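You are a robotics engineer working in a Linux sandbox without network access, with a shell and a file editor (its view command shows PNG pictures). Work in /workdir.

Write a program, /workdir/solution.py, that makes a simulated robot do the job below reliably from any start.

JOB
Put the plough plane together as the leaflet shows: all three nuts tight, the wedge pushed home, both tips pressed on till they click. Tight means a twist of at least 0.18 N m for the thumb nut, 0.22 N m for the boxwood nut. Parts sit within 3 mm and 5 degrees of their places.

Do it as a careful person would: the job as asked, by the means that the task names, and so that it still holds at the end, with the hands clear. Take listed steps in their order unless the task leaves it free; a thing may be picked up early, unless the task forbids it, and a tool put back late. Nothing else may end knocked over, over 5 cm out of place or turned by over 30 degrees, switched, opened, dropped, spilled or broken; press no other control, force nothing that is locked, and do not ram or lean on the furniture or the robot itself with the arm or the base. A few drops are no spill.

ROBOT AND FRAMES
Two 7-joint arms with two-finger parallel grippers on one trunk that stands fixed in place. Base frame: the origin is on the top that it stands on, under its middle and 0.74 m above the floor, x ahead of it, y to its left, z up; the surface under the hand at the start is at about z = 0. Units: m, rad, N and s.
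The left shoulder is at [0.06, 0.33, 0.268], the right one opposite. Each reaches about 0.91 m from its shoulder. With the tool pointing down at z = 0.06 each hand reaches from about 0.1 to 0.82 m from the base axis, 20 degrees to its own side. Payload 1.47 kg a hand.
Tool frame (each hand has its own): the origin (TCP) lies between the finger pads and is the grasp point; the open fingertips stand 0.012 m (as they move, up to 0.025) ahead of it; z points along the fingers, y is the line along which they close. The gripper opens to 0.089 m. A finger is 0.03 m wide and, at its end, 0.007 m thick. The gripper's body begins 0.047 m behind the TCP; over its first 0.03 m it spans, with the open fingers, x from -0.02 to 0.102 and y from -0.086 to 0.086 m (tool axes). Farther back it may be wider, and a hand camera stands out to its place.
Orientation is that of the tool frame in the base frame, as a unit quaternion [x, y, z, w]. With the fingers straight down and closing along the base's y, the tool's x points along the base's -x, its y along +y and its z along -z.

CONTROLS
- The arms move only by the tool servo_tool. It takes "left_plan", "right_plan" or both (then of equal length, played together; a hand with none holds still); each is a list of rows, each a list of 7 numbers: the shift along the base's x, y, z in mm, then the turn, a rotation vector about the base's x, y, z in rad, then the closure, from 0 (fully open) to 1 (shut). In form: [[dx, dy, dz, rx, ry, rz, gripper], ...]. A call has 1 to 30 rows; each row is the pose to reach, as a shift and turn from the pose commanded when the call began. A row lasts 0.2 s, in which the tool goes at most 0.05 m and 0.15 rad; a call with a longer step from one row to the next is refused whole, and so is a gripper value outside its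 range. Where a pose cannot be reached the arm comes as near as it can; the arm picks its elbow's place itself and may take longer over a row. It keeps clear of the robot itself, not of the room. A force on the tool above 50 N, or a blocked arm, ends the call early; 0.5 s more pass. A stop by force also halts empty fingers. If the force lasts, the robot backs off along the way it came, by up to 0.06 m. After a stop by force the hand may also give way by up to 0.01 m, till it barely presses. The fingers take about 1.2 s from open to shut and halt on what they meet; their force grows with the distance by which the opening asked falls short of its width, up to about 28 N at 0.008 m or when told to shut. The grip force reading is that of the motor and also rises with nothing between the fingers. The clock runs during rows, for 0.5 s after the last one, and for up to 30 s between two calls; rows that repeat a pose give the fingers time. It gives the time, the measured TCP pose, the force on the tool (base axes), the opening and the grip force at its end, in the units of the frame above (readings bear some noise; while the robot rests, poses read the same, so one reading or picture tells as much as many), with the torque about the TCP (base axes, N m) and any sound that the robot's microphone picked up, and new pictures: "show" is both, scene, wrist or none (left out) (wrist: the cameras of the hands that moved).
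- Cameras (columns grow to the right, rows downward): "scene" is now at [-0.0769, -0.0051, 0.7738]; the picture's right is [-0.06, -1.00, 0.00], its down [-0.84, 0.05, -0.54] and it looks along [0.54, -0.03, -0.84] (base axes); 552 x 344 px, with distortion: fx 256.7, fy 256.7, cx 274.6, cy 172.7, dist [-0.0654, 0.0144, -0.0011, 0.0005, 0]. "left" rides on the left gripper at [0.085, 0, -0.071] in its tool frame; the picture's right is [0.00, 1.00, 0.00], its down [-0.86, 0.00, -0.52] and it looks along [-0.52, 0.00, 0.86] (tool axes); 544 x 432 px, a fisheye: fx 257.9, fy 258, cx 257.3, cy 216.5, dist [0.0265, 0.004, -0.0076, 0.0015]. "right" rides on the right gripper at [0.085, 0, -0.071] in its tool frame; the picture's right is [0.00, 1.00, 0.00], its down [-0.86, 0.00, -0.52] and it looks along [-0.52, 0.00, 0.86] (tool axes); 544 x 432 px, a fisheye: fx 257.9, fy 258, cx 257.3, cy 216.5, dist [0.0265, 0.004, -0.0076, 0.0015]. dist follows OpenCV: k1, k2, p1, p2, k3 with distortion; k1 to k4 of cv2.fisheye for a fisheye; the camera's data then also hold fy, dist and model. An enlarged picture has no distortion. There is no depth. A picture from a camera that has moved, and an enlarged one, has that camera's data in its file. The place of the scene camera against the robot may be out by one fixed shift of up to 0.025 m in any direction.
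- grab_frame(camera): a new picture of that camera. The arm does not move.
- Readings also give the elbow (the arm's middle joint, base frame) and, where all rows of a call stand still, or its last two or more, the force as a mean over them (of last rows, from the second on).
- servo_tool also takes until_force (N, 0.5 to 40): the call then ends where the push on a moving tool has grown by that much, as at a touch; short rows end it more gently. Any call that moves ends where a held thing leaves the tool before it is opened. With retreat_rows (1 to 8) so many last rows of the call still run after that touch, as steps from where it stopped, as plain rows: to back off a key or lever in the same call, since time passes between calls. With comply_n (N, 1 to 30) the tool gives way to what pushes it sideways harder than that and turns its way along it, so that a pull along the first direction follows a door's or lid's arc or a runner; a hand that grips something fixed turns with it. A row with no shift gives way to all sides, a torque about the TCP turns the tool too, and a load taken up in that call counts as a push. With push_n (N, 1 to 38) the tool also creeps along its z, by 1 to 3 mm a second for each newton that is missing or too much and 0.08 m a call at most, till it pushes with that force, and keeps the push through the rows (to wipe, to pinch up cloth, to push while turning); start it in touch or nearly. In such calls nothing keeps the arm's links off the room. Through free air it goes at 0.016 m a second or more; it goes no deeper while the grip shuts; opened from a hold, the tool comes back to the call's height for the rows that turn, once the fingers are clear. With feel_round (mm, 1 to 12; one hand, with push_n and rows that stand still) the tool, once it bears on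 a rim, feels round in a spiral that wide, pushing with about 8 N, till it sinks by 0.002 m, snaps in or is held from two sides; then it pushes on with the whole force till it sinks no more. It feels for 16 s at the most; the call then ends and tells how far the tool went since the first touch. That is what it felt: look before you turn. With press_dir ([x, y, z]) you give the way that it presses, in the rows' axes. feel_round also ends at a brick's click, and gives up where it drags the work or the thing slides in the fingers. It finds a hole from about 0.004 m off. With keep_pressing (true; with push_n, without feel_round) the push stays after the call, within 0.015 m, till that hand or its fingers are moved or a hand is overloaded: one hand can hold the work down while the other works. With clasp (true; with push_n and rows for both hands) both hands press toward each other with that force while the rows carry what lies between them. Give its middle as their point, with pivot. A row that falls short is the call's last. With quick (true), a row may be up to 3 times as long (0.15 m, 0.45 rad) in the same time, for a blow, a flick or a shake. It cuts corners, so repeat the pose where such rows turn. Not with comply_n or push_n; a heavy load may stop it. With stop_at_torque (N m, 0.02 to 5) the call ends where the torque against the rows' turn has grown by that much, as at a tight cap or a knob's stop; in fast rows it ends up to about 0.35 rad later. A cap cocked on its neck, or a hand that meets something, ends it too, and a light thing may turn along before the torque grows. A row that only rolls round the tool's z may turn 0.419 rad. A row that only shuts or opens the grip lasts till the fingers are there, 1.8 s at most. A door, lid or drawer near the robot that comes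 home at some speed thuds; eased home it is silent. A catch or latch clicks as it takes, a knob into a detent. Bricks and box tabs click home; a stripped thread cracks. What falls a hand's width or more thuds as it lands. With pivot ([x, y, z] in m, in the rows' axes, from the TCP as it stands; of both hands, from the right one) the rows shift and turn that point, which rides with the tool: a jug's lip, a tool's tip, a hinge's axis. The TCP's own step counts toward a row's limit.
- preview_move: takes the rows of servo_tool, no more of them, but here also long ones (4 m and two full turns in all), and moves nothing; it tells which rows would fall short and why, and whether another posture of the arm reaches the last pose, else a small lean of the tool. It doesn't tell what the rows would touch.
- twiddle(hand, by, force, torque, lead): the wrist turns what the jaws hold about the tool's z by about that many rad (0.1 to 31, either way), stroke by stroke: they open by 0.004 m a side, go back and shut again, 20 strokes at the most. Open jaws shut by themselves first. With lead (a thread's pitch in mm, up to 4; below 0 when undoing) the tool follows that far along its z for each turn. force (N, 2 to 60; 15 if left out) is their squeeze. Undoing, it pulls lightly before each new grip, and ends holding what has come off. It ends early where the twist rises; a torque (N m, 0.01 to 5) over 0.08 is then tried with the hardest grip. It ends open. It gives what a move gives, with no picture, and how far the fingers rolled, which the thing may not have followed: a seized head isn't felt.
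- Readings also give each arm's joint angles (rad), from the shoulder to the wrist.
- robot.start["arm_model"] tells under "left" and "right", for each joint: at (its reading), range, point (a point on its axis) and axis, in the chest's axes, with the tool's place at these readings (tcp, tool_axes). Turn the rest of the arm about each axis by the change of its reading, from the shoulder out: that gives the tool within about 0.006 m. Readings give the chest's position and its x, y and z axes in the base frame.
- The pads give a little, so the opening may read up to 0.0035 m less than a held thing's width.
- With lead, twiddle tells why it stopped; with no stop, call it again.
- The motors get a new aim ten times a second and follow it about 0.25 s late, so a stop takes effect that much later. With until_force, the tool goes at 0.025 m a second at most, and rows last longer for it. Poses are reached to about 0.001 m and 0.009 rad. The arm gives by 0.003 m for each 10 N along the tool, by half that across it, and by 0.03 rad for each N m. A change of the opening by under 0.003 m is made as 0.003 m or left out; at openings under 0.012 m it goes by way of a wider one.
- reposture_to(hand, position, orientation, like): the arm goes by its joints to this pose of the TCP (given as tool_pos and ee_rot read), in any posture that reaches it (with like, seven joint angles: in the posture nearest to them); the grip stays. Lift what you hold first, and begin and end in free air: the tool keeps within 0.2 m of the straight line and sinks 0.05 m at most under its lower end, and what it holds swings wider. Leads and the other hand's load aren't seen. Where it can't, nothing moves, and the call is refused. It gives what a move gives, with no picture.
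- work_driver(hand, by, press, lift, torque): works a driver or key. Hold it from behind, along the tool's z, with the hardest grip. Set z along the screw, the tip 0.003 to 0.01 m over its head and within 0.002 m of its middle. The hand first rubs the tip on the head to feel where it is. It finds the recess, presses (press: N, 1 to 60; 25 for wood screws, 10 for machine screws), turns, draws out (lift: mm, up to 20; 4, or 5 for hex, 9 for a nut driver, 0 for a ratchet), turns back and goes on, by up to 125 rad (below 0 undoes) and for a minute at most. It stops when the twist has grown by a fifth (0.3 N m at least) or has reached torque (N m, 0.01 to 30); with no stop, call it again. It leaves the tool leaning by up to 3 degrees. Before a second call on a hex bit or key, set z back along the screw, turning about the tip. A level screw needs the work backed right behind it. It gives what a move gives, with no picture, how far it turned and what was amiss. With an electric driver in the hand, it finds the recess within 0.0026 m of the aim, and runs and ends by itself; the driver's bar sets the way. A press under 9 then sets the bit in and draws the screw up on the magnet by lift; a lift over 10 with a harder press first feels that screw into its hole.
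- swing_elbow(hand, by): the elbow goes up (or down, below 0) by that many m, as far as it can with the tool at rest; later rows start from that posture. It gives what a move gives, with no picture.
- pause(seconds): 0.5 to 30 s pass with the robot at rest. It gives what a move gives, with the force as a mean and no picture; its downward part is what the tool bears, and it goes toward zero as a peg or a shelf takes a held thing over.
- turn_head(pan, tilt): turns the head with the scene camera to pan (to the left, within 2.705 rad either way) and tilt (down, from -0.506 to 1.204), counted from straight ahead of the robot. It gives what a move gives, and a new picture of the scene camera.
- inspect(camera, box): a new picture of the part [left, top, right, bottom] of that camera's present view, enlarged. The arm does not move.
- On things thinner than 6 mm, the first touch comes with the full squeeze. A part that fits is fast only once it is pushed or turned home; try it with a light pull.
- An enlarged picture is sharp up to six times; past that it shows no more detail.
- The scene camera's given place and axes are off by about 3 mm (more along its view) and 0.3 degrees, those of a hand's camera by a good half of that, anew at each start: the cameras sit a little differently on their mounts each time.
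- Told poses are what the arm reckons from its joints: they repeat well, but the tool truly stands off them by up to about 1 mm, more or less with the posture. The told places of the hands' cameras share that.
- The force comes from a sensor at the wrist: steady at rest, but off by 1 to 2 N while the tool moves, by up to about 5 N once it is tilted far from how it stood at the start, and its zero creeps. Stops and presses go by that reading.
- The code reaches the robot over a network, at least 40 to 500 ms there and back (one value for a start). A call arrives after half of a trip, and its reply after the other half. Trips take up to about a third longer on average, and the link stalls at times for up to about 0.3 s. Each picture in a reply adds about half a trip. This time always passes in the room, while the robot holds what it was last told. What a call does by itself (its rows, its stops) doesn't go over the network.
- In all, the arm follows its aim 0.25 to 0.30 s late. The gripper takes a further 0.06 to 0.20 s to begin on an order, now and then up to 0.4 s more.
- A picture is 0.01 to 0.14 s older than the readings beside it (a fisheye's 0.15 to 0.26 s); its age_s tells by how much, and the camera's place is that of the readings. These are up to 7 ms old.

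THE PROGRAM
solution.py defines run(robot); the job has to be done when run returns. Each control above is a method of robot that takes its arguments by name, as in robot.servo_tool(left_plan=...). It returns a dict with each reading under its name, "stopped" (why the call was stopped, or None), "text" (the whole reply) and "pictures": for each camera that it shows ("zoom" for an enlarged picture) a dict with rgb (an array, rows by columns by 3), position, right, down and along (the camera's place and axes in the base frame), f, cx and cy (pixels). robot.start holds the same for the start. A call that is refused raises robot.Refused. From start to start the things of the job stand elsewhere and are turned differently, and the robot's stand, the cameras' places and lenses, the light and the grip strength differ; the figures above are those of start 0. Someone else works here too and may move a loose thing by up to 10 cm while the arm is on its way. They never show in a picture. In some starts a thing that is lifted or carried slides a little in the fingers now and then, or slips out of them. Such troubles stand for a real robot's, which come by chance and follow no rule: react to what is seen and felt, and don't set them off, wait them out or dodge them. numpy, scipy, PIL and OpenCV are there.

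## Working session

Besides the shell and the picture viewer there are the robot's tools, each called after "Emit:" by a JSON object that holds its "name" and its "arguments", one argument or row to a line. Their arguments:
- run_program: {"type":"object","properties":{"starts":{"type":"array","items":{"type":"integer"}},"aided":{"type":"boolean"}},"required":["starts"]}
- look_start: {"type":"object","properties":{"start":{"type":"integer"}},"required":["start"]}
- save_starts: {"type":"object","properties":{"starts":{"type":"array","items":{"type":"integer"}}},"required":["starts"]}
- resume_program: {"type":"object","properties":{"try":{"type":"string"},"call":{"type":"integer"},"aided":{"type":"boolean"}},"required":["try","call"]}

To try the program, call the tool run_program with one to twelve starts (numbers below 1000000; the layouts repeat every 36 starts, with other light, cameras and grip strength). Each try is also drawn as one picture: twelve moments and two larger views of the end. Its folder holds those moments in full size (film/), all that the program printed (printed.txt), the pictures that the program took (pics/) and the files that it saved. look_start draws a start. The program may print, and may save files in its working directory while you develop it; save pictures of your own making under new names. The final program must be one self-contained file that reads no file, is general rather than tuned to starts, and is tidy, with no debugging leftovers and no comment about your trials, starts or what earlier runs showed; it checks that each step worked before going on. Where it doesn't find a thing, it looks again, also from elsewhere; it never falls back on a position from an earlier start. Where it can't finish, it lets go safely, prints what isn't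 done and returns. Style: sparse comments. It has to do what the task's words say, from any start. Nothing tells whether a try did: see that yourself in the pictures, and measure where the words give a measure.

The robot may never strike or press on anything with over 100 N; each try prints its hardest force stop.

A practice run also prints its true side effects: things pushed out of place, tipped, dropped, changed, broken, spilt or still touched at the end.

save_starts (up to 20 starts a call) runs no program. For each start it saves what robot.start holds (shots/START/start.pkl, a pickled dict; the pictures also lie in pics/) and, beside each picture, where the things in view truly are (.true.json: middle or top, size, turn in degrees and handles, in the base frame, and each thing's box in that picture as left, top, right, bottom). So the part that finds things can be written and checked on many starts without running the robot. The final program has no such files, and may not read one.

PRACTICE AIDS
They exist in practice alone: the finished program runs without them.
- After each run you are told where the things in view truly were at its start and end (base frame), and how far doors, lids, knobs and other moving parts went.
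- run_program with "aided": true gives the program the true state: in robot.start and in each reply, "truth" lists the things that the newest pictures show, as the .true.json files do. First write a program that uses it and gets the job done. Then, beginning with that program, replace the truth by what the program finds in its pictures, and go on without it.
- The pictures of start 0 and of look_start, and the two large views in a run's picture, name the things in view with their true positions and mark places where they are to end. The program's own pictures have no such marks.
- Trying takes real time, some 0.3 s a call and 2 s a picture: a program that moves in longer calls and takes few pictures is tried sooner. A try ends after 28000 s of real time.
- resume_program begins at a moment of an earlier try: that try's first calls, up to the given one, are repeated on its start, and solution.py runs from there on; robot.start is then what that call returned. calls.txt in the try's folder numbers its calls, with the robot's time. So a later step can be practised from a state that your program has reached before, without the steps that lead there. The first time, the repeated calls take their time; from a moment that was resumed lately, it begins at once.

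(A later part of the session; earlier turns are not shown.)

View /tmp/m.png

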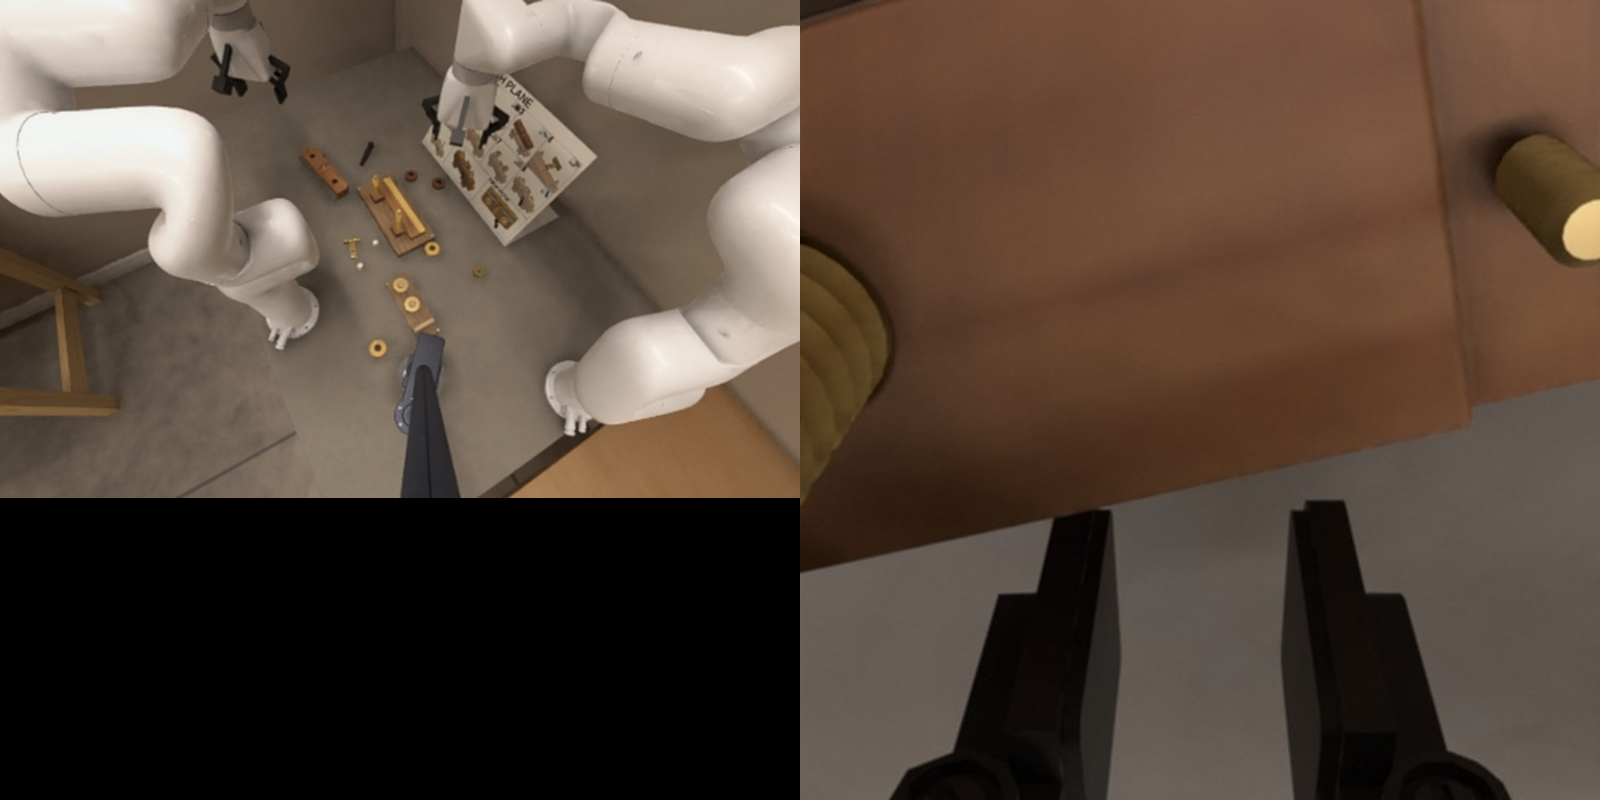

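```bash
cd /workdir && wc -l dev/*.py && cat dev/h_job.py
```

```text
   109 dev/a_geom.py
   128 dev/b_arm.py
    38 dev/base0.py
   319 dev/c_rig.py
   242 dev/d_shape.py
    11 dev/data.py
    80 dev/dbg.py
   150 dev/e_parts.py
     9 dev/ed.py
   182 dev/f_find.py
    53 dev/g_plan.py
   111 dev/geo_fit.py
    17 dev/geo_fit3.py
   120 dev/geo_lib.py
   737 dev/h_job.py
    49 dev/kin0.py
    22 dev/lib.py
    92 dev/mock.py
    25 dev/mock_patch.py
     5 dev/mock_patch_clean.py
     3 dev/old_consts.py
    25 dev/old_photo_run.py
    11 dev/truth.py
  2538 total


# ---------------------------------------------------------------- the hands

class Hands:
    """Parks and moves the two arms, one at a time."""

    def __init__(self, robot):
        self.rig = Rig(robot)
        self.room = self.rig.room
        self.hand = None
        self.parked, self.calibrated = set(), set()
        self.grasp = self.carried = None
        self.chance = np.random.default_rng(0)

    @property
    def free_hand(self):
        """The hand that is farther from the wall."""
        return min(HANDS, key=lambda h: self.room.fence.inv()(self.rig.arms[h].shoulder)[1])

    def park(self, h):
        if h in self.parked:
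            return
        rig, arm = self.rig, self.rig.arms[h]
        bearings = arm.side * vec(0.6, 0.3, 0, 0.9, -0.25, 1.3, 1.7)
        spots = [Pose(arm.shoulder + reach * level(b) + rise * UP, pointing(b))
                 for reach, rise in ((0.33, 0.17), (0.36, 0.09)) for b in bearings]
        costs = rate(rig, h, spots, OPEN) + 0.08 * np.arange(len(spots))
        self.go(h, [(spots[i], ()) for i in np.argsort(costs) if costs[i] < np.inf])
        self.parked.add(h)
        rig.resting[h] = rig.body(h)

    def use(self, h):
        self.park(opposite(h))
        if h not in self.calibrated and h in self.parked:
            self.calibrate(h)
        self.parked.discard(h)
        self.hand = h

    def calibrate(self, h):
        """Find how the hand's camera truly sits, from where it sees the open fingertips."""
        rig = self.rig
        if rig.width(h) < OPEN - 0.002:
            rig.grip(h, OPEN)
        views = [rig.zoom(h, rig.pose(h)([0, y, 0.003]), 0.06) for y in (-0.047, 0.047)]
        tool = rig.pose(h)
        for view in views:
            view.blockers = []
        axes = tool.m @ CAMERA.m
        seen, support = best_of(fit(views, fingertip_shape(0.0888), tool.shifted(axes[:, 2] * depth), 0.007, rise=0.003, axes=axes)
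                                for depth in (0, 0.003, -0.003, 0.006, -0.006))
        log('calib', h, -tool.inv()(seen.p) / MM, support)  #DBG
        if support > 0.75:
            rig.lens_error[h] = -tool.inv()(seen.p)
            self.calibrated.add(h)

    def go(self, h, options):
        """Travel to the first goal to which there is a clear way, and tell which it was."""
        rig, shoulder = self.rig, self.rig.arms[h].shoulder
        bearing = heading(self.room.fence.p - shoulder)
        for via in (None, Pose((shoulder + 0.42 * level(bearing)) * [1, 1, 0] + 0.22 * UP, pointing(bearing))):
            if via is not None and options:
                log('via')  #DBG
                dump(self, 'noway', h=h, options=[((g.p, g.m), [(x.p, x.m) for x in then]) for g, then in options])  #DBG
                rig.travel(h, via)
            for i, (goal, then) in enumerate(options[:8]):
                legs = rig.plan(h, goal, then)
                if legs:
                    rig.travel(h, goal, then, legs)
                    return i
        raise Failed(f"the {h} arm has no clear way")

    def look_out(self, point, size=0.42):
        """A picture of a place from well above it, with the hand that gets there best."""
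        rig, options = self.rig, {}
        for h in HANDS:
            poses = [Pose(point * [1, 1, 0] + 0.2 * UP - back * level(a), pointing(a, -lean))
                     for back, lean in ((0, 0), (-0.05, 0.1), (0.15, -0.6)) for a in ROUND[::2]]
            costs = rate(rig, h, poses, OPEN) + 0.02 * np.arange(len(poses)) + (h != self.hand) * 0.3 + (h != self.free_hand) * 0.4
            options[costs.min()] = h, [(poses[i], ()) for i in np.argsort(costs) if costs[i] < np.inf]
        h, goals = options[min(options)]
        self.use(h)
        self.go(h, goals)
        return rig.zoom(h, point, size)


# ---------------------------------------------------------------- looking

NEEDED = {STOCK: 1, COLLAR: 2, NUT: 2, WASHER: 2, STOP: 1, THUMB: 1, WEDGE: 1, TIP: 2}


class Eyes(Hands):
    """Keeps the room's picture up to date."""

    def find_fence(self):
        """Find the fence with the head's camera, and set that camera right by those of the hands."""
        rig, room = self.rig, self.room
        seen = next(filter(None, (self.spot_fence(pan) for pan in (None, 0.0, 0.5, -0.5))), None)
        if seen is None:
            raise Failed("the fence is nowhere to be seen")
        room.fence = flat(seen.p * [1, 1, 0], seen.yaw)
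        fits = [fit([rig.zoom(h, room.fence.p, 0.36)], FENCE, room.fence, 0.03, 0.02) for h in HANDS]
        log('fence', seen.p, [(x.p, round(s, 2)) for x, s in fits])  #DBG
        places = [pose.p for pose, support in fits if support > 0.55]
        if not places:
            pose, support = fit([self.look_out(room.fence.p)], FENCE, room.fence, 0.03, 0.02)
            places = [pose.p if support > 0.4 else room.fence.p]
        room.fence = flat(np.mean(places, 0), seen.yaw)
        rig.lens_error["scene"] = room.fence.p - seen.p

    def spot_fence(self, pan):
        rig = self.rig
        if pan is not None:
            rig.turn_head(pan, 1.0)
        chart = Chart([rig.lens["scene"]], vec(0.45, 0, 0), 0.6, 0.004)
        for pose in chart.scan(FENCE, turns(80), chart.spots(chart.tint["red"], 0.012), 3, 0.04):
            view = rig.zoom("scene", pose.p, 0.3)
            pose = fit([view], FENCE, pose, 0.012, 0.08)[0]
            pose, support = fit([view], FENCE, pose, 0.004, 0.01, rise=0.015)
            if support > 0.55:
                return pose

    def missing(self):
        counts = {kind: count - sum(p.kind is kind for p in self.room.parts) for kind, count in NEEDED.items()}
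        return {kind: count for kind, count in counts.items() if count > 0}

    def survey(self, wide=False):
        """Look the table over with the head's camera, the arms out of the way."""
        rig, room = self.rig, self.room
        for h in (opposite(self.free_hand), self.free_hand):
            self.park(h)
        spots = grid([-.36, -.12, .12, .36], [-.55, -.18, .18, .55] if wide else [-.18, .18], [0])
        spots = flat(room.fence.p, heading(rig.lens["scene"].told.m[:, 2]))(spots)
        views = [rig.zoom("scene", spot, 0.3) for spot in spots if room.far_things(spot + 0.3 * UP) > -0.1]
        balls = rig.balls()
        if room.leaflet is None:
            chart = Chart([rig.lens["scene"], *views], room.fence([0, 0.25, 0]), 0.75, 0.004, room.shapes(), balls)
            rests = [flat([0, 0, 0], room.fence.yaw + a) for a in np.arange(-0.3, 0.31, 0.02)]
            pose, support = fixture(chart, LEAFLET, rests, room.fence(grid(np.arange(-.3, .3, .008), np.arange(.12, .32, .008), [0])))
            log('leaflet', pose.p, support)  #DBG
            room.leaflet = pose if support > 0.3 else None
        if room.rack is None:
            chart = Chart(views, room.fence.p, 0.5, 0.0025, room.shapes(), balls)
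            pose, support = fixture(chart, RACK, turns(80, [0.055, 0, 0]), chart.spots(chart.tint["red"] | chart.tint["yellow"], 0.008))
            log('rack', pose.p, support)  #DBG
            room.rack = pose if support > 0.45 else None
        self.notice(views, room.fence.p, 0.75 if wide else 0.55, balls)

    def notice(self, views, middle, half, balls):
        """Add the missing parts that these pictures show."""
        room = self.room
        for peg in (room.rack * peg for peg in PEGS if room.rack is not None):
            if WASHER in self.missing() and all(norm(p.pose.p - peg.p) > 0.01 for p in room.parts):
                pose, support = fit([v for v in views if v.inside(v.project(peg.p), 15)][:1], WASHER.shape, peg, 0.005)
                room.parts += [Part(WASHER, pose)] * bool(support > 0.6)
        detect(views, middle, half, self.missing(), room, balls)
        log('noticed', *[f'{p.kind.name} {p.pose.p / MM} {getattr(p, "support", 0):.2f};' for p in room.parts if not p.fitted], 'missing', [k.name for k in self.missing()])  #DBG

    def search(self, near=None, kind=None):
        """Look from one place after another till no part of this kind, or none at all, is missing."""
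        rig, room = self.rig, self.room
        away = unit((room.fence.p - rig.lens["scene"].told.p) * [1, 1, 0])
        hidden_places = [room.fence.p + 0.17 * away, vec(0.17, 0, 0)]
        everywhere = room.fence(grid([0, -.28, .28], [.13, -.15], [0]))
        for place in [near] * (near is not None) + ["table", *hidden_places] + ["wide", *everywhere] * (kind is not None):
            if not (kind in self.missing() if kind else self.missing()):
                return
            try:
                if isinstance(place, str):
                    self.survey(place == "wide")
                else:
                    self.notice([self.look_out(place)], place, 0.25, rig.balls([opposite(self.hand)]))
            except Failed as trouble:
                print(f"Could not look there: {trouble}.")

    def close_look(self, part):
        """Measure a part that lies under the hand, and its neighbours."""
        rig, room, kind, h = self.rig, self.room, part.kind, self.hand
        view = rig.zoom(h, part.middle, max(0.125, 2 * kind.radius + 0.05))
        pose, support = fit([view], kind.shape, part.pose, 0.011, 0 if kind.round else 0.12, others=room.shapes(part))
        if kind is STOP:
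            pose, support = self.lie_of(part, view, pose)
        log('look', kind.name, (pose.p - part.pose.p) / MM, np.degrees(wrap(pose.yaw - part.pose.yaw)), support, 'tilt', np.degrees(pose.tilt), truth_note(rig, kind, pose))  #DBG
        overlay(view, 'look', [(kind.shape, pose, room.shapes(part))])  #DBG
        if support < 0.45:
            room.parts.remove(part)
            raise Missing(part, "is not where it was")
        part.pose = pose
        for other in room.parts:
            if other is not part and not other.fitted and other.distance(part.corners).min() < 0.04:
                pose, support = fit([view], other.kind.shape, other.pose, 0.006, 0 if other.kind.round else 0.03, others=room.shapes(other))
                other.pose = pose if support > 0.55 else other.pose

    def lie_of(self, part, view, pose):
        """The pose of a part that may be propped up on something."""
        kind, others = part.kind, self.room.shapes(part)
        lying = flat(pose.p * [1, 1, 0], pose.yaw)
        best = fit([view], kind.shape, lying, 0.008, 0.1, others=others)
        if best[1] > 0.72:
            return best
        chart = Chart([view], part.middle, 0.1, 0.0012, self.room.shapes(part, RACK, *self.room.parts))
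        spots = part.middle * [1, 1, 0] + grid(*[np.arange(-.036, .037, .0024)] * 2, [0])
        for guess in [pose, *chart.scan(kind.shape, propped(kind), spots, 5, 0.004)]:
            for reach in (0.004, 0.002):
                guess, support = fit([view], kind.shape, guess, reach, 0.1, 0.006, 0.2, others)
            best = max(best, (guess, support - 0.06), key=lambda pair: pair[1])
        return best


# ---------------------------------------------------------------- taking and carrying

class Carrier(Eyes):
    def take(self, part, choose):
        """Pick the part up with the best of the grasps that `choose` offers."""
        rig = self.rig
        for attempt in range(4):
            options = choose()
            if not options:
                raise Failed(f"no hand can get at the {part.kind.name}")
            h, expected = options[0].hand, part.pose
            options = [g for g in options if g.hand == h]
            self.use(h)
            grasp = options[self.go(h, [(backed(part.pose * g.tool), [part.pose * g.tool]) for g in options])]
            if abs(rig.width(h) - grasp.width - SLACK) > 0.002:
                rig.grip(h, grasp.width + SLACK)
            self.close_look(part)
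            goal = part.pose * grasp.tool
            off, angle = expected.gap(part.pose)
            if off < 0.012 and angle < 0.12 and rate(rig, h, [goal], grasp.width + SLACK, part)[0] < np.inf:
                break
        reply = rig.follow(h, steps(rig.pose(h), backed(goal, 0.03)) + steps(backed(goal, 0.03), goal, 0.006), until_force=6)
        if reply["stopped"]:
            raise Failed(f"the fingers met something beside the {part.kind.name}")
        rig.grip(h, 0)
        if not 0.75 * grasp.width - 0.002 < rig.width(h) < grasp.width + 0.003:
            raise Failed(f"the fingers did not catch the {part.kind.name}")
        self.carried, self.grasp, part.held = part, grasp, True
        balls = part.kind.balls()
        rig.load[h] = np.c_[grasp.tool.inv()(balls[:, :3]), balls[:, 3]]
        rig.least_width[h] = 0.75 * grasp.width - 0.002

    def let_go(self, slack=SLACK):
        rig, h, part = self.rig, self.hand, self.carried
        part.pose, part.held = rig.pose(h) * self.grasp.tool.inv(), False
        rig.load[h], rig.least_width[h], self.carried = np.zeros((0, 4)), -1.0, None
        rig.grip(h, self.grasp.width + slack)
        return part

    def put_down(self, worth):
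        """Set the part down on a free spot; `worth` tells what it would cost to take it up from there."""
        rig, room, h, grasp, kind = self.rig, self.room, self.hand, self.grasp, self.carried.kind
        origin = rig.pose(h) * grasp.tool.inv()
        spots = room.fence(grid(np.arange(-.36, .37, .03), np.arange(-.24, .2, .03), [0]))
        spots = spots[np.argsort(0.5 * norm(spots - origin.p) + np.abs(norm(spots - rig.arms[self.free_hand].shoulder) - 0.56))]
        found, outline = [], kind.corners[::len(kind.corners) // 40 + 1]
        for spot in spots:
            places = [flat(spot, origin.yaw + turn) for turn in (0, .5, -.5, 1, -1, 1.5, -1.5, 2.2, -2.2)]
            points = np.array([x(outline) for x in places])
            free = (room.near_things(points, table=False).min(1) > 0.028) & (room.far_things(points).min(1) > 0.05)
            places = [x for x, ok in zip(places, free) if ok]
            if not places or any(norm(spot - x.p) < 0.05 for _, x in found):
                continue
            costs = rate(rig, h, [x * grasp.tool for x in places], grasp.width + SLACK) + 0.03 * np.arange(len(places))
            found += [(0.4 * costs[i] + worth(Part(kind, places[i])), places[i]) for i in np.argsort(costs)[:2] if costs[i] < np.inf]
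            if len(found) > 15 or any(cost < 0.8 for cost, _ in found):
                break
        places = [x for _, x in sorted(found, key=lambda pair: pair[0])]
        while places:
            place = places.pop(self.go(h, [((x * grasp.tool).shifted(0.025 * UP), [x * grasp.tool]) for x in places]))
< truncated lines 295-469 >
...ace) * self.grasp.tool

    def gap(self, seat):
        """How far the part stands out from its seat."""
        rig, h, part = self.rig, self.hand, seat.part
        facing = heading(rig.pose(h).m[:, 0])
        for turn in (None, 0, 0.9, -0.9):
            if turn is not None:
                spot = (part.middle + (seat.kind is WEDGE) * 0.037 * part.pose.m[:, 0]) * [1, 1, 0] + UP * (ARM_TOP + 0.04)
                legs = rig.plan(h, Pose(spot, pointing(facing + turn)))
                if not legs:
                    continue
                rig.travel(h, Pose(spot, pointing(facing + turn)), legs=legs)
                rig.grip(h, 0.04)
            pose, support = self.sight(seat)
            if support > 0.42:
                part.pose = pose
                return (pose.p - seat.place.p) @ (self.room.fence.m @ seat.way)
        self.room.parts.remove(part)
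        seat.part = None
        raise Missing(part, "is not on its seat")

    def sight(self, seat):
        """The part's pose on its way in, by a picture from where the hand is, and the support for it."""
        rig, kind, part = self.rig, seat.kind, seat.part
        way = self.room.fence.m @ seat.way
        view = rig.zoom(self.hand, seat.place(kind.middle) + way * 0.012, min(0.26, 2 * kind.radius + 0.06))
        if kind is not TIP:
            self.locate(seat, view)
        across = unit(np.cross(UP, way if kind is WEDGE else seat.place.p - view.pose.p))
        best = None, 0.0
        expected = (part.pose.p - seat.place.p) @ way
        for out in sorted(np.arange(0, seat.depth + 0.004, 0.004), key=lambda d: abs(d - expected)):
            best = max(best, fit([view], kind.shape, seat.place.shifted(way * out), 0.003, 0 if kind.round else 0.03,
                                 others=self.room.shapes(part), axes=np.c_[way, across, np.cross(way, across)]), key=lambda pair: pair[1])
            if best[1] > 0.58:
                break
        log('gap', kind.name, best[0] and seat.place.inv()(best[0].p) / MM, best[1], best[0] and truth_note(rig, kind, best[0]), truth_note(rig, STOCK, seat.place * seat.pose.inv() * self.stock.pose) * seat.on_stock)  #DBG
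        overlay(view, 'gap', [(kind.shape, best[0] or seat.place, self.room.shapes(part)), self.drawn])  #DBG
        return best

    # ------------------------------------------------------------ putting it on

    def nudge(self, seat, index, size):
        """One of a round of small offsets across the way in, first along the direction that the camera judges worst."""
        if seat.kind is WEDGE:
            return size * UP * ((index + 1) // 2) * (-1) ** index
        first = level(heading(self.rig.pose(self.hand).m[:, 0]))
        return size * NUDGES[index % len(NUDGES)] @ [-first, np.cross(UP, first)]

    def feel_in(self, seat, goal, inside, force, size):
        """Get the part started by light touches; returns the goal as corrected by them."""
        rig, h, way = self.rig, self.hand, self.room.fence.m @ seat.way
        for index in range(len(NUDGES)):
            aim = goal.shifted(self.nudge(seat, index, size))
            rig.move(h, aim.shifted(way * (seat.depth + 0.005)), 0.01)
            rig.move(h, aim.shifted(way * (seat.depth - inside)), 0.003, until_force=force)
            left = (rig.pose(h).p - goal.p) @ way
            log('feel', index, 'in by', (seat.depth - left) / MM)  #DBG
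            if left < seat.depth - inside + 0.0015:
                return aim
            rig.shift(h, way * 0.004)
        raise Failed(f"the {seat.kind.name} does not go in")

    def leave_on(self, seat, slack=SLACK):
        seat.part = self.let_go(slack)
        seat.part.fitted = True

    def slide_on(self, seat):
        rig, h = self.rig, self.hand
        goal = self.feel_in(seat, self.bring(seat), 0.007, 5, 0.0012)
        lifts = np.arange(0, 0.02, 0.0005)
        spare = rig.hand_clearance(h, goal.p + lifts[:, None] * UP, np.tile(goal.m, (len(lifts), 1, 1)), self.grasp.width + SLACK)
        lift = lifts[np.argmax(spare > 0.001)]
        for twist in (0, 0, 0.05, -0.05):
            low = goal.turned(UP * twist * (seat.kind is STOP), seat.place.p).shifted(UP * (lift - 0.002))
            rig.move(h, low, 0.005, until_force=7 if seat.kind is STOP else 18)
            log('lift', lift / MM, 'short by', (rig.reading(h).p - goal.p) / MM)  #DBG
            if (rig.reading(h).p - goal.p)[2] < lift + 0.0015:
                break
        self.leave_on(seat)
        rig.move(h, goal.shifted(UP * (seat.depth + 0.012)))

    def press(self, seat, out, opening, force):
        """Press the part down with the fingertips, which stand this far apart."""
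        rig, h = self.rig, self.hand
        top = seat.place.p + UP * ({STOCK: 0.030, STOP: 0.0057}.get(seat.kind, seat.kind.height) + finger_reach(opening))
        goal = Pose(top + seat.place.m @ [0, -0.002, 0] * (seat.kind is STOCK), pointing(heading(rig.pose(h).m[:, 0])))
        above = goal.shifted(UP * (max(out, seat.depth - seat.kind.height) + 0.014))
        rig.move(h, Pose(rig.pose(h).p + UP * max(0, above.p[2] - rig.pose(h).p[2]), rig.pose(h).m))
        rig.grip(h, opening)
        rig.move(h, above, 0.01)
        rig.move(h, goal.shifted(-UP * 0.001 * force), 0.004, until_force=force)
        log('pressed to', (rig.reading(h).p - goal.p) / MM)  #DBG
        rig.move(h, above.shifted(UP * 0.01))

    def tamp(self, seat):
        for force in (15, 25, None):
            out = self.gap(seat)
            if out < 0.002:
                return
            if force:
                self.press(seat, out, 0.013 if seat.kind in (STOCK, STOP) else 0.021, force)
        seat.part.fitted, seat.part = False, None
        raise Failed(f"the {seat.kind.name} does not go down")

    def start_nut(self, seat):
        rig, h, thread = self.rig, self.hand, THREADS[seat.kind]
        goal = self.feel_in(seat, self.bring(seat), 0.007, 5, 0.0012) if seat.kind is NUT else self.bring(seat)
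        if seat.kind is THUMB:
            goal = goal.shifted(self.nudge(seat, seat.tries, 0.0009))
            rig.move(h, goal.shifted(UP * (seat.depth + 0.004)), 0.01)
        idle = rig.force(h)[2]
        rig.move(h, goal, 0.0025, until_force=5)
        axis = goal(self.grasp.tool.inv().p)
        touch = goal.shifted(UP * ((rig.pose(h).p - goal.p)[2] - 0.001))
        log('touch at', (rig.pose(h).p - goal.p) / MM)  #DBG
        rig.row(h, touch, self.grasp.width - 0.004)
        rig.follow(h, [touch.turned(-UP * a, axis).shifted(-UP * thread.pitch * a / 2 / np.pi)
                       for a in np.linspace(0, seat.sweep, int(seat.sweep / 0.14) + 2)], stop_at_torque=1.5 * thread.snug)
        rig.shift(h, UP * 0.0055, rest=3)
        log('pull', rig.force(h)[2] - idle)  #DBG
        if rig.force(h)[2] - idle > -1.8:
            rig.grip(h, 0)
            raise Failed(f"the {seat.kind.name} has not taken the thread")
        seat.hub = heading(goal.m[:, 0])
        rig.shift(h, -UP * 0.004)
        self.leave_on(seat, 0.0065)
        seat.part.pose = seat.place.shifted(UP * (thread.run - thread.pitch * seat.sweep / 2 / np.pi))

    def roll(self, angle, width, sink=0.0, lift=0.0, end=None, **options):
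        """Set the fingers to this width, then roll the upright tool."""
        rig, h = self.rig, self.hand
        rows, n = [rig.row(h, rig.pose(h), width)], int(abs(angle) / 0.41) + 1
        rows += [[0, 0, (lift - sink * i / n) / MM, 0, 0, angle * i / n, rig.closure[h]] for i in range(0 if lift else 1, n + 1)]
        if end is not None:
            rows.append([*map(float, (end - rig.pose(h).p) / MM), 0, 0, angle, rig.closure[h]])
        return rig.servo(h, rows, **options)

    def tighten(self, seat):
        rig, h, kind, thread = self.rig, self.hand, seat.kind, THREADS[seat.kind]
        _, _, width, low = kind.grips[0]
        hub = seat.place.p + UP * (low + finger_reach(width))
        out, sink = (seat.part.pose.p - seat.place.p)[2], thread.pitch * seat.sweep / 2 / np.pi

        def regrip(behind=0.0):
            turned = (seat.hub - heading(rig.pose(h).m[:, 0]) + 0.3) % (2 * np.pi) - 0.3
            self.roll(float(turned - behind), width + 0.0065, lift=0.008 * (kind is THUMB), end=hub + UP * out)

        if rig.pose(h).tilt > 0.012 or norm((rig.pose(h).p - hub)[:2]) > 0.002:
            rig.move(h, Pose(hub + UP * max(out, rig.pose(h).p[2] - hub[2]), pointing(heading(rig.pose(h).m[:, 0]))))
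        for stroke in range(int(1.4 * thread.run / sink) + 2):
            regrip()
            reply = self.roll(-float(seat.sweep), width - 0.004, min(sink, out + 0.0005), stop_at_torque=thread.snug)
            out = max(0.0, out - sink)
            if reply["stopped"]:
                break
        last = seat.sweep / 2 - 0.5
        regrip(last if kind is NUT else last + wrap(2 * (seat.hub - last - self.room.fence.yaw - QUARTER - 0.25)) / 2)
        for attempt in range(4):
            reply = rig.call("twiddle", hand=h, by=3, lead=thread.pitch / MM, torque=thread.tight)
            rig.aim[h] = rig.reading(h)
            tight = "rose to the torque" in str(reply["stopped"])
            if tight:
                break
        rig.row(h, rig.pose(h), max(rig.width(h), width + 0.0065))
        rig.shift(h, UP * 0.04)
        seat.part.pose = seat.place
        if self.gap(seat) > 0.0025 or not tight:
            raise Failed(f"the {kind.name} is not tight on its seat")

    def enter_wedge(self, seat):
        rig, h, way = self.rig, self.hand, self.room.fence.m @ seat.way
        goal = self.feel_in(seat, self.bring(seat), 0.010, 3, 0.0007)
        rig.move(h, goal.shifted(way * 0.014), 0.005, until_force=6)
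        if (rig.pose(h).p - goal.p) @ way > 0.022:
            raise Failed("the wedge sticks")
        self.leave_on(seat, 0.006)
        rig.shift(h, UP * 0.022)

    def drive_wedge(self, seat):
        """Push the wedge's head with the side of the shut fingers till its taper binds."""
        rig, h, way = self.rig, self.hand, self.room.fence.m @ seat.way
        facing = min((heading(way), heading(-way)), key=lambda a: abs(wrap(a - heading(rig.pose(h).m[:, 0]))))
        for force in (7, 9, 13, 18):
            out = self.gap(seat) if force > 7 else (seat.part.pose.p - seat.place.p) @ way
            if out < -0.0005:
                break
            home = Pose(seat.place([0.062, 0, -0.004]) + UP * finger_reach(0), pointing(facing))
            behind = home.shifted(way * (out + 0.008))
            rig.move(h, behind.shifted(UP * max(0.024, rig.pose(h).p[2] - behind.p[2])))
            if rig.width(h) > 0.003:
                rig.grip(h, 0)
            rig.move(h, behind, 0.01)
            rig.move(h, home.shifted(-way * 0.02), 0.004, until_force=force)
            log('pushed to', (rig.reading(h).p - home.p) @ way / MM)  #DBG
            rig.move(h, home.shifted(way * 0.008), 0.01)
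            rig.move(h, home.shifted(UP * 0.062 - way * 0.025 * (level(facing) @ way > 0)))
            seat.part.pose = seat.place
        if out > 0.002:
            raise Failed("the wedge does not go home")

    def set_tip(self, seat):
        rig, h = self.rig, self.hand
        goal, rig.clicked = self.bring(seat), False
        goal = self.feel_in(seat, goal.shifted(self.nudge(seat, 1, 0.0006)), 0.007, 3, 0.0012)
        rig.move(h, goal.shifted(-UP * 0.016), 0.002, until_force=14)
        log('tip at', (rig.reading(h).p - goal.p) / MM)  #DBG
        rig.move(h, goal.shifted(-UP * 0.001))
        self.leave_on(seat)
        rig.shift(h, UP * 0.035)

    def press_tip(self, seat):
        for force in (20, 30, None):
            out = self.gap(seat)
            if self.rig.clicked:
                return
            if force:
                self.press(seat, out, 0, force)
        raise Failed("the tip has not clicked")

    # ------------------------------------------------------------ the whole

    def recover(self, seat, trouble):
        """Get the hand clear after a mishap, and find out where things are."""
        rig, h = self.rig, self.hand
        lost = trouble.part if isinstance(trouble, Missing) else None
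        if self.carried and rig.width(h) < rig.least_width[h]:
            lost = self.let_go()
            self.room.parts.remove(lost)
        elif self.carried:
            rig.row(h, rig.pose(h), 0)
            way = self.room.fence.m @ seat.way
            if seat.place is not None and norm(np.cross(rig.pose(h)(self.grasp.tool.inv().p) - seat.place.p, way)) < 0.01:
                rig.shift(h, way * max(0, seat.depth + 0.01 - (rig.pose(h)(self.grasp.tool.inv().p) - seat.place.p) @ way), step=0.01)
            if seat.tries % 3 == 0 or "shifted" in str(trouble):
                self.shelve(self.carried.kind)
        elif h and h not in self.parked and not lost and seat.part is None:
            rig.grip(h, max(rig.width(h), 0.02) + 0.006)
            rig.move(h, backed(rig.pose(h)))
        if lost:
            self.search(lost.middle * [1, 1, 0], lost.kind)

    def fill(self, seat):
        trouble = None
        for attempt in range(14):
            try:
                if trouble:
                    self.recover(seat, trouble)
                trouble = None
                if seat.part is None and not self.carried:
                    self.pick(seat)
                if self.carried and self.carried.kind is not seat.kind:
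                    self.shelve(self.carried.kind)
                if self.carried:
                    seat.begin(seat)
                if seat.part:
                    return seat.finish(seat)
            except Hopeless:
                raise
            except Failed as failure:
                print(f"With the {seat.kind.name}: {failure}.")
                log('FAILED', failure, where())  #DBG
                trouble, seat.tries = failure, seat.tries + (not isinstance(failure, Missing))
        raise Hopeless(f"the {seat.kind.name} could not be fitted")

    def withdraw(self):
        """Let go of everything and move both hands clear."""
        for step in (lambda: self.carried and self.shelve(self.carried.kind), *(lambda h=h: self.park(h) for h in HANDS)):
            try:
                step()
            except Failed as trouble:
                print(f"While moving clear: {trouble}.")

    def run(self):
        done = 0
        try:
            self.find_fence()
            self.search()
            for seat in self.seats:
                if checkpoint(self, self.seats.index(seat)):  #DBG
                    continue  #DBG
                self.fill(seat)
                done += 1
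        except Failed as trouble:
            print(f"Stopped: {trouble}. Not done: {', '.join(seat.kind.name for seat in self.seats[done:])}.")
        if self.room.fence is not None:
            self.withdraw()
        if done == len(self.seats):
            print("The plough plane is assembled.")


def run(robot):
    Job(robot).run()
```

```bash
cd /workdir && cat /tmp/scan.py; cat dev/g_plan.py; cat dev/ed.py; cat build.py
```

```text
def _wt(rig):
    T=[t for t in rig.truth if t['name']=='wedge']
    return (T[0]['yaw'],T[0]['tilt']) if T else (0,-1)
def enter_wedge(self,seat):
    rig,h,way=self.rig,self.hand,self.room.fence.m@seat.way
    goal=self.bring(seat); side=np.cross(UP,way)
    rig.move(h,goal.shifted(way*(seat.depth+.004)),.01)
    rig.zoom(h,seat.place.p+way*.012,.07)
    idle=rig.force(h)
    def probe(dz,dy):
        aim=goal.shifted((UP*dz+side*dy)*MM)
        rig.move(h,aim.shifted(way*(seat.depth+.003)),.01)
        rig.move(h,aim.shifted(way*(seat.depth-.018)),.0012,rest=2,until_force=2)
        f=rig.force(h)-idle
        out=(dz,dy,(seat.depth-(rig.pose(h).p-goal.p)@way)/MM,(rig.reading(h).p-goal.p)[2]/MM,f@way,f@side,f[2],*_wt(rig))
        rig.move(h,aim.shifted(way*(seat.depth+.003)),.01)
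        return out
    if not seat.tries:
        a=np.array([probe(z,0) for z in np.arange(3.5,-2.1,-.5)]); log('SCANZ\n',a.T)
        ok=a[:,2]>16; z0=a[ok,0].mean() if ok.any() else 1
        rig.zoom(h,seat.place.p+way*.012,.07)
        b=np.array([probe(z0,y) for y in (0,1,-1,2,-2,3,-3,4,-4)]); log('SCANY\n',b.T)
        goal=self.bring(seat).shifted(UP*z0*MM)
    goal=self.feel_in(seat,goal,.018,2,.0007)
    rig.move(h,goal.shifted(way*.014),.003,until_force=5)
    log('left',(rig.pose(h).p-goal.p)@way/MM,_wt(rig))
    self.leave_on(seat,.006)
    rig.shift(h,UP*.022)
Job.enter_wedge=enter_wedge


# ---------------------------------------------------------------- choosing grips

SLACK = 0.008
STANCES = [(lean, 0) for lean in (0, .15, .3, .5, .7, .9, 1.1, -.25, -.5)] + [(0, edge) for edge in (.006, -.006, .011, -.011)]


class Grasp:
    """A hand and its pose in the frame of the part that it takes."""

    def __init__(self, hand, grip, floor, yaw, lean, edge):
        point, _, self.width, low = grip
        m = pointing(yaw, lean)
        self.hand, self.stance, self.askew = hand, (id(grip), lean, edge), abs(lean) + 50 * abs(edge)
        edge -= 0.015 * np.clip(lean / 0.8, -1, 1)
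        height = max(low, floor + np.clip(low, 0.0003, 0.0015) + (0.015 - abs(edge)) * abs(np.sin(lean)))
        self.tool = Pose(point + UP * height - m @ [edge, 0, finger_reach(self.width)], m)


def backed(pose, by=0.045):
    """The pose from which a hand comes down to this one."""
    return pose.shifted(unit(UP - pose.m[:, 2]) * by)


def rate(rig, h, poses, width, skip=None):
    """How awkward each pose is for this hand; infinite where it cannot go."""
    cost = np.full(len(poses), np.inf)
    p, m = np.array([x.p for x in poses]), np.array([x.m for x in poses])
    spare = np.minimum(*(rig.hand_clearance(h, p + unit(UP - m[:, :, 2]) * d, m, width, skip) for d in (0, 0.015)))
    for swivel in (0.0, 0.45, -0.45, 0.9):
        todo = np.flatnonzero((spare > 0) & (cost > 0.6 * abs(swivel) + 0.5))
        if len(todo):
            q, sound = rig.arms[h].postures([poses[i] for i in todo], swivel)
            todo, q = todo[sound], q[sound]
        if len(todo):
            room = rig.clearance(h, q, width, other=False)
            price = (0.12 * q[:, 6] ** 2 + 0.6 * abs(swivel) + 20 * np.maximum(0, 0.04 - room)
                     + 2 * np.maximum(0, 0.9 - q[:, 3]) + np.where(room < 0.014, np.inf, 0))
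            cost[todo] = np.minimum(cost[todo], price)
    return cost + 300 * np.maximum(0, 0.005 - spare)


def grasps(rig, part, grips, stances, hands=HANDS):
    """The workable grasps on a part, each with its cost."""
    out, floor = [], -part.pose.p[2] if part.kind is WASHER else 0.0
    for h in hands:
        walled = 0.4 * (rig.room.fence.inv()(rig.arms[h].shoulder)[1] > 0.15)
        for rank, grip in enumerate(grips):
            options = [Grasp(h, grip, floor, yaw, *stance) for yaw in (ROUND if grip[1] is None else [grip[1]]) for stance in stances]
            costs = rate(rig, h, [part.pose * g.tool for g in options], grip[2] + SLACK, part)
            out += [(cost + walled + 0.15 * rank + 1.5 * g.askew, g) for cost, g in zip(costs, options) if cost < np.inf]
    return sorted(out, key=lambda pair: pair[0])
def sub(f,a,b,n=1):
    f='/workdir/dev/'+f+'.py'; s=open(f).read(); assert s.count(a)>=1,(f,a); assert n==0 or s.count(a)==n,(f,a,s.count(a)); open(f,'w').write(s.replace(a,b))
def func(f,name,new):
    """replace a def (method or function) by name"""
    import re
    f='/workdir/dev/'+f+'.py'; s=open(f).read()
    m=list(re.finditer(r'^( *)def '+name+r'\(',s,re.M)); assert len(m)==1,(name,len(m)); m=m[0]; ind=len(m.group(1))
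    rest=s[m.end():]; e=re.search(r'\n+(?= {0,%d}[^ \n])'%ind,rest); end=m.end()+(e.start() if e else len(rest.rstrip('\n')))
    open(f,'w').write(s[:m.start()]+new.strip('\n')+s[end:])
"""python3 build.py [final] [resume=path] [stop=i]"""
import sys,os,re
a=dict(x.split('=') if '=' in x else (x,1) for x in sys.argv[1:])
P=[p for p in('a_geom','b_arm','d_shape','e_parts','c_rig','f_find','g_plan','h_job') if os.path.exists(f'dev/{p}.py')]
src=''.join(open(f'dev/{p}.py').read() for p in P)
if 'final' in a:
    src=''.join(l for l in src.splitlines(True) if '#DBG' not in l)
else:
    src+=f"\nRESUME={os.path.abspath(a['resume']) if 'resume' in a else None!r}\nSTOP_AT={a.get('stop')}\nONLY=[{a.get('only','')}]\n"+open('dev/dbg.py').read()+open('dev/truth.py').read()
    if 'resume' in a:
        import pickle; print('resume at call',pickle.load(open(a['resume'],'rb'))['n'])
    if 'extra' in a: src+=open(a['extra']).read()
compile(src,'solution.py','exec'); open('solution.py','w').write(src)
```

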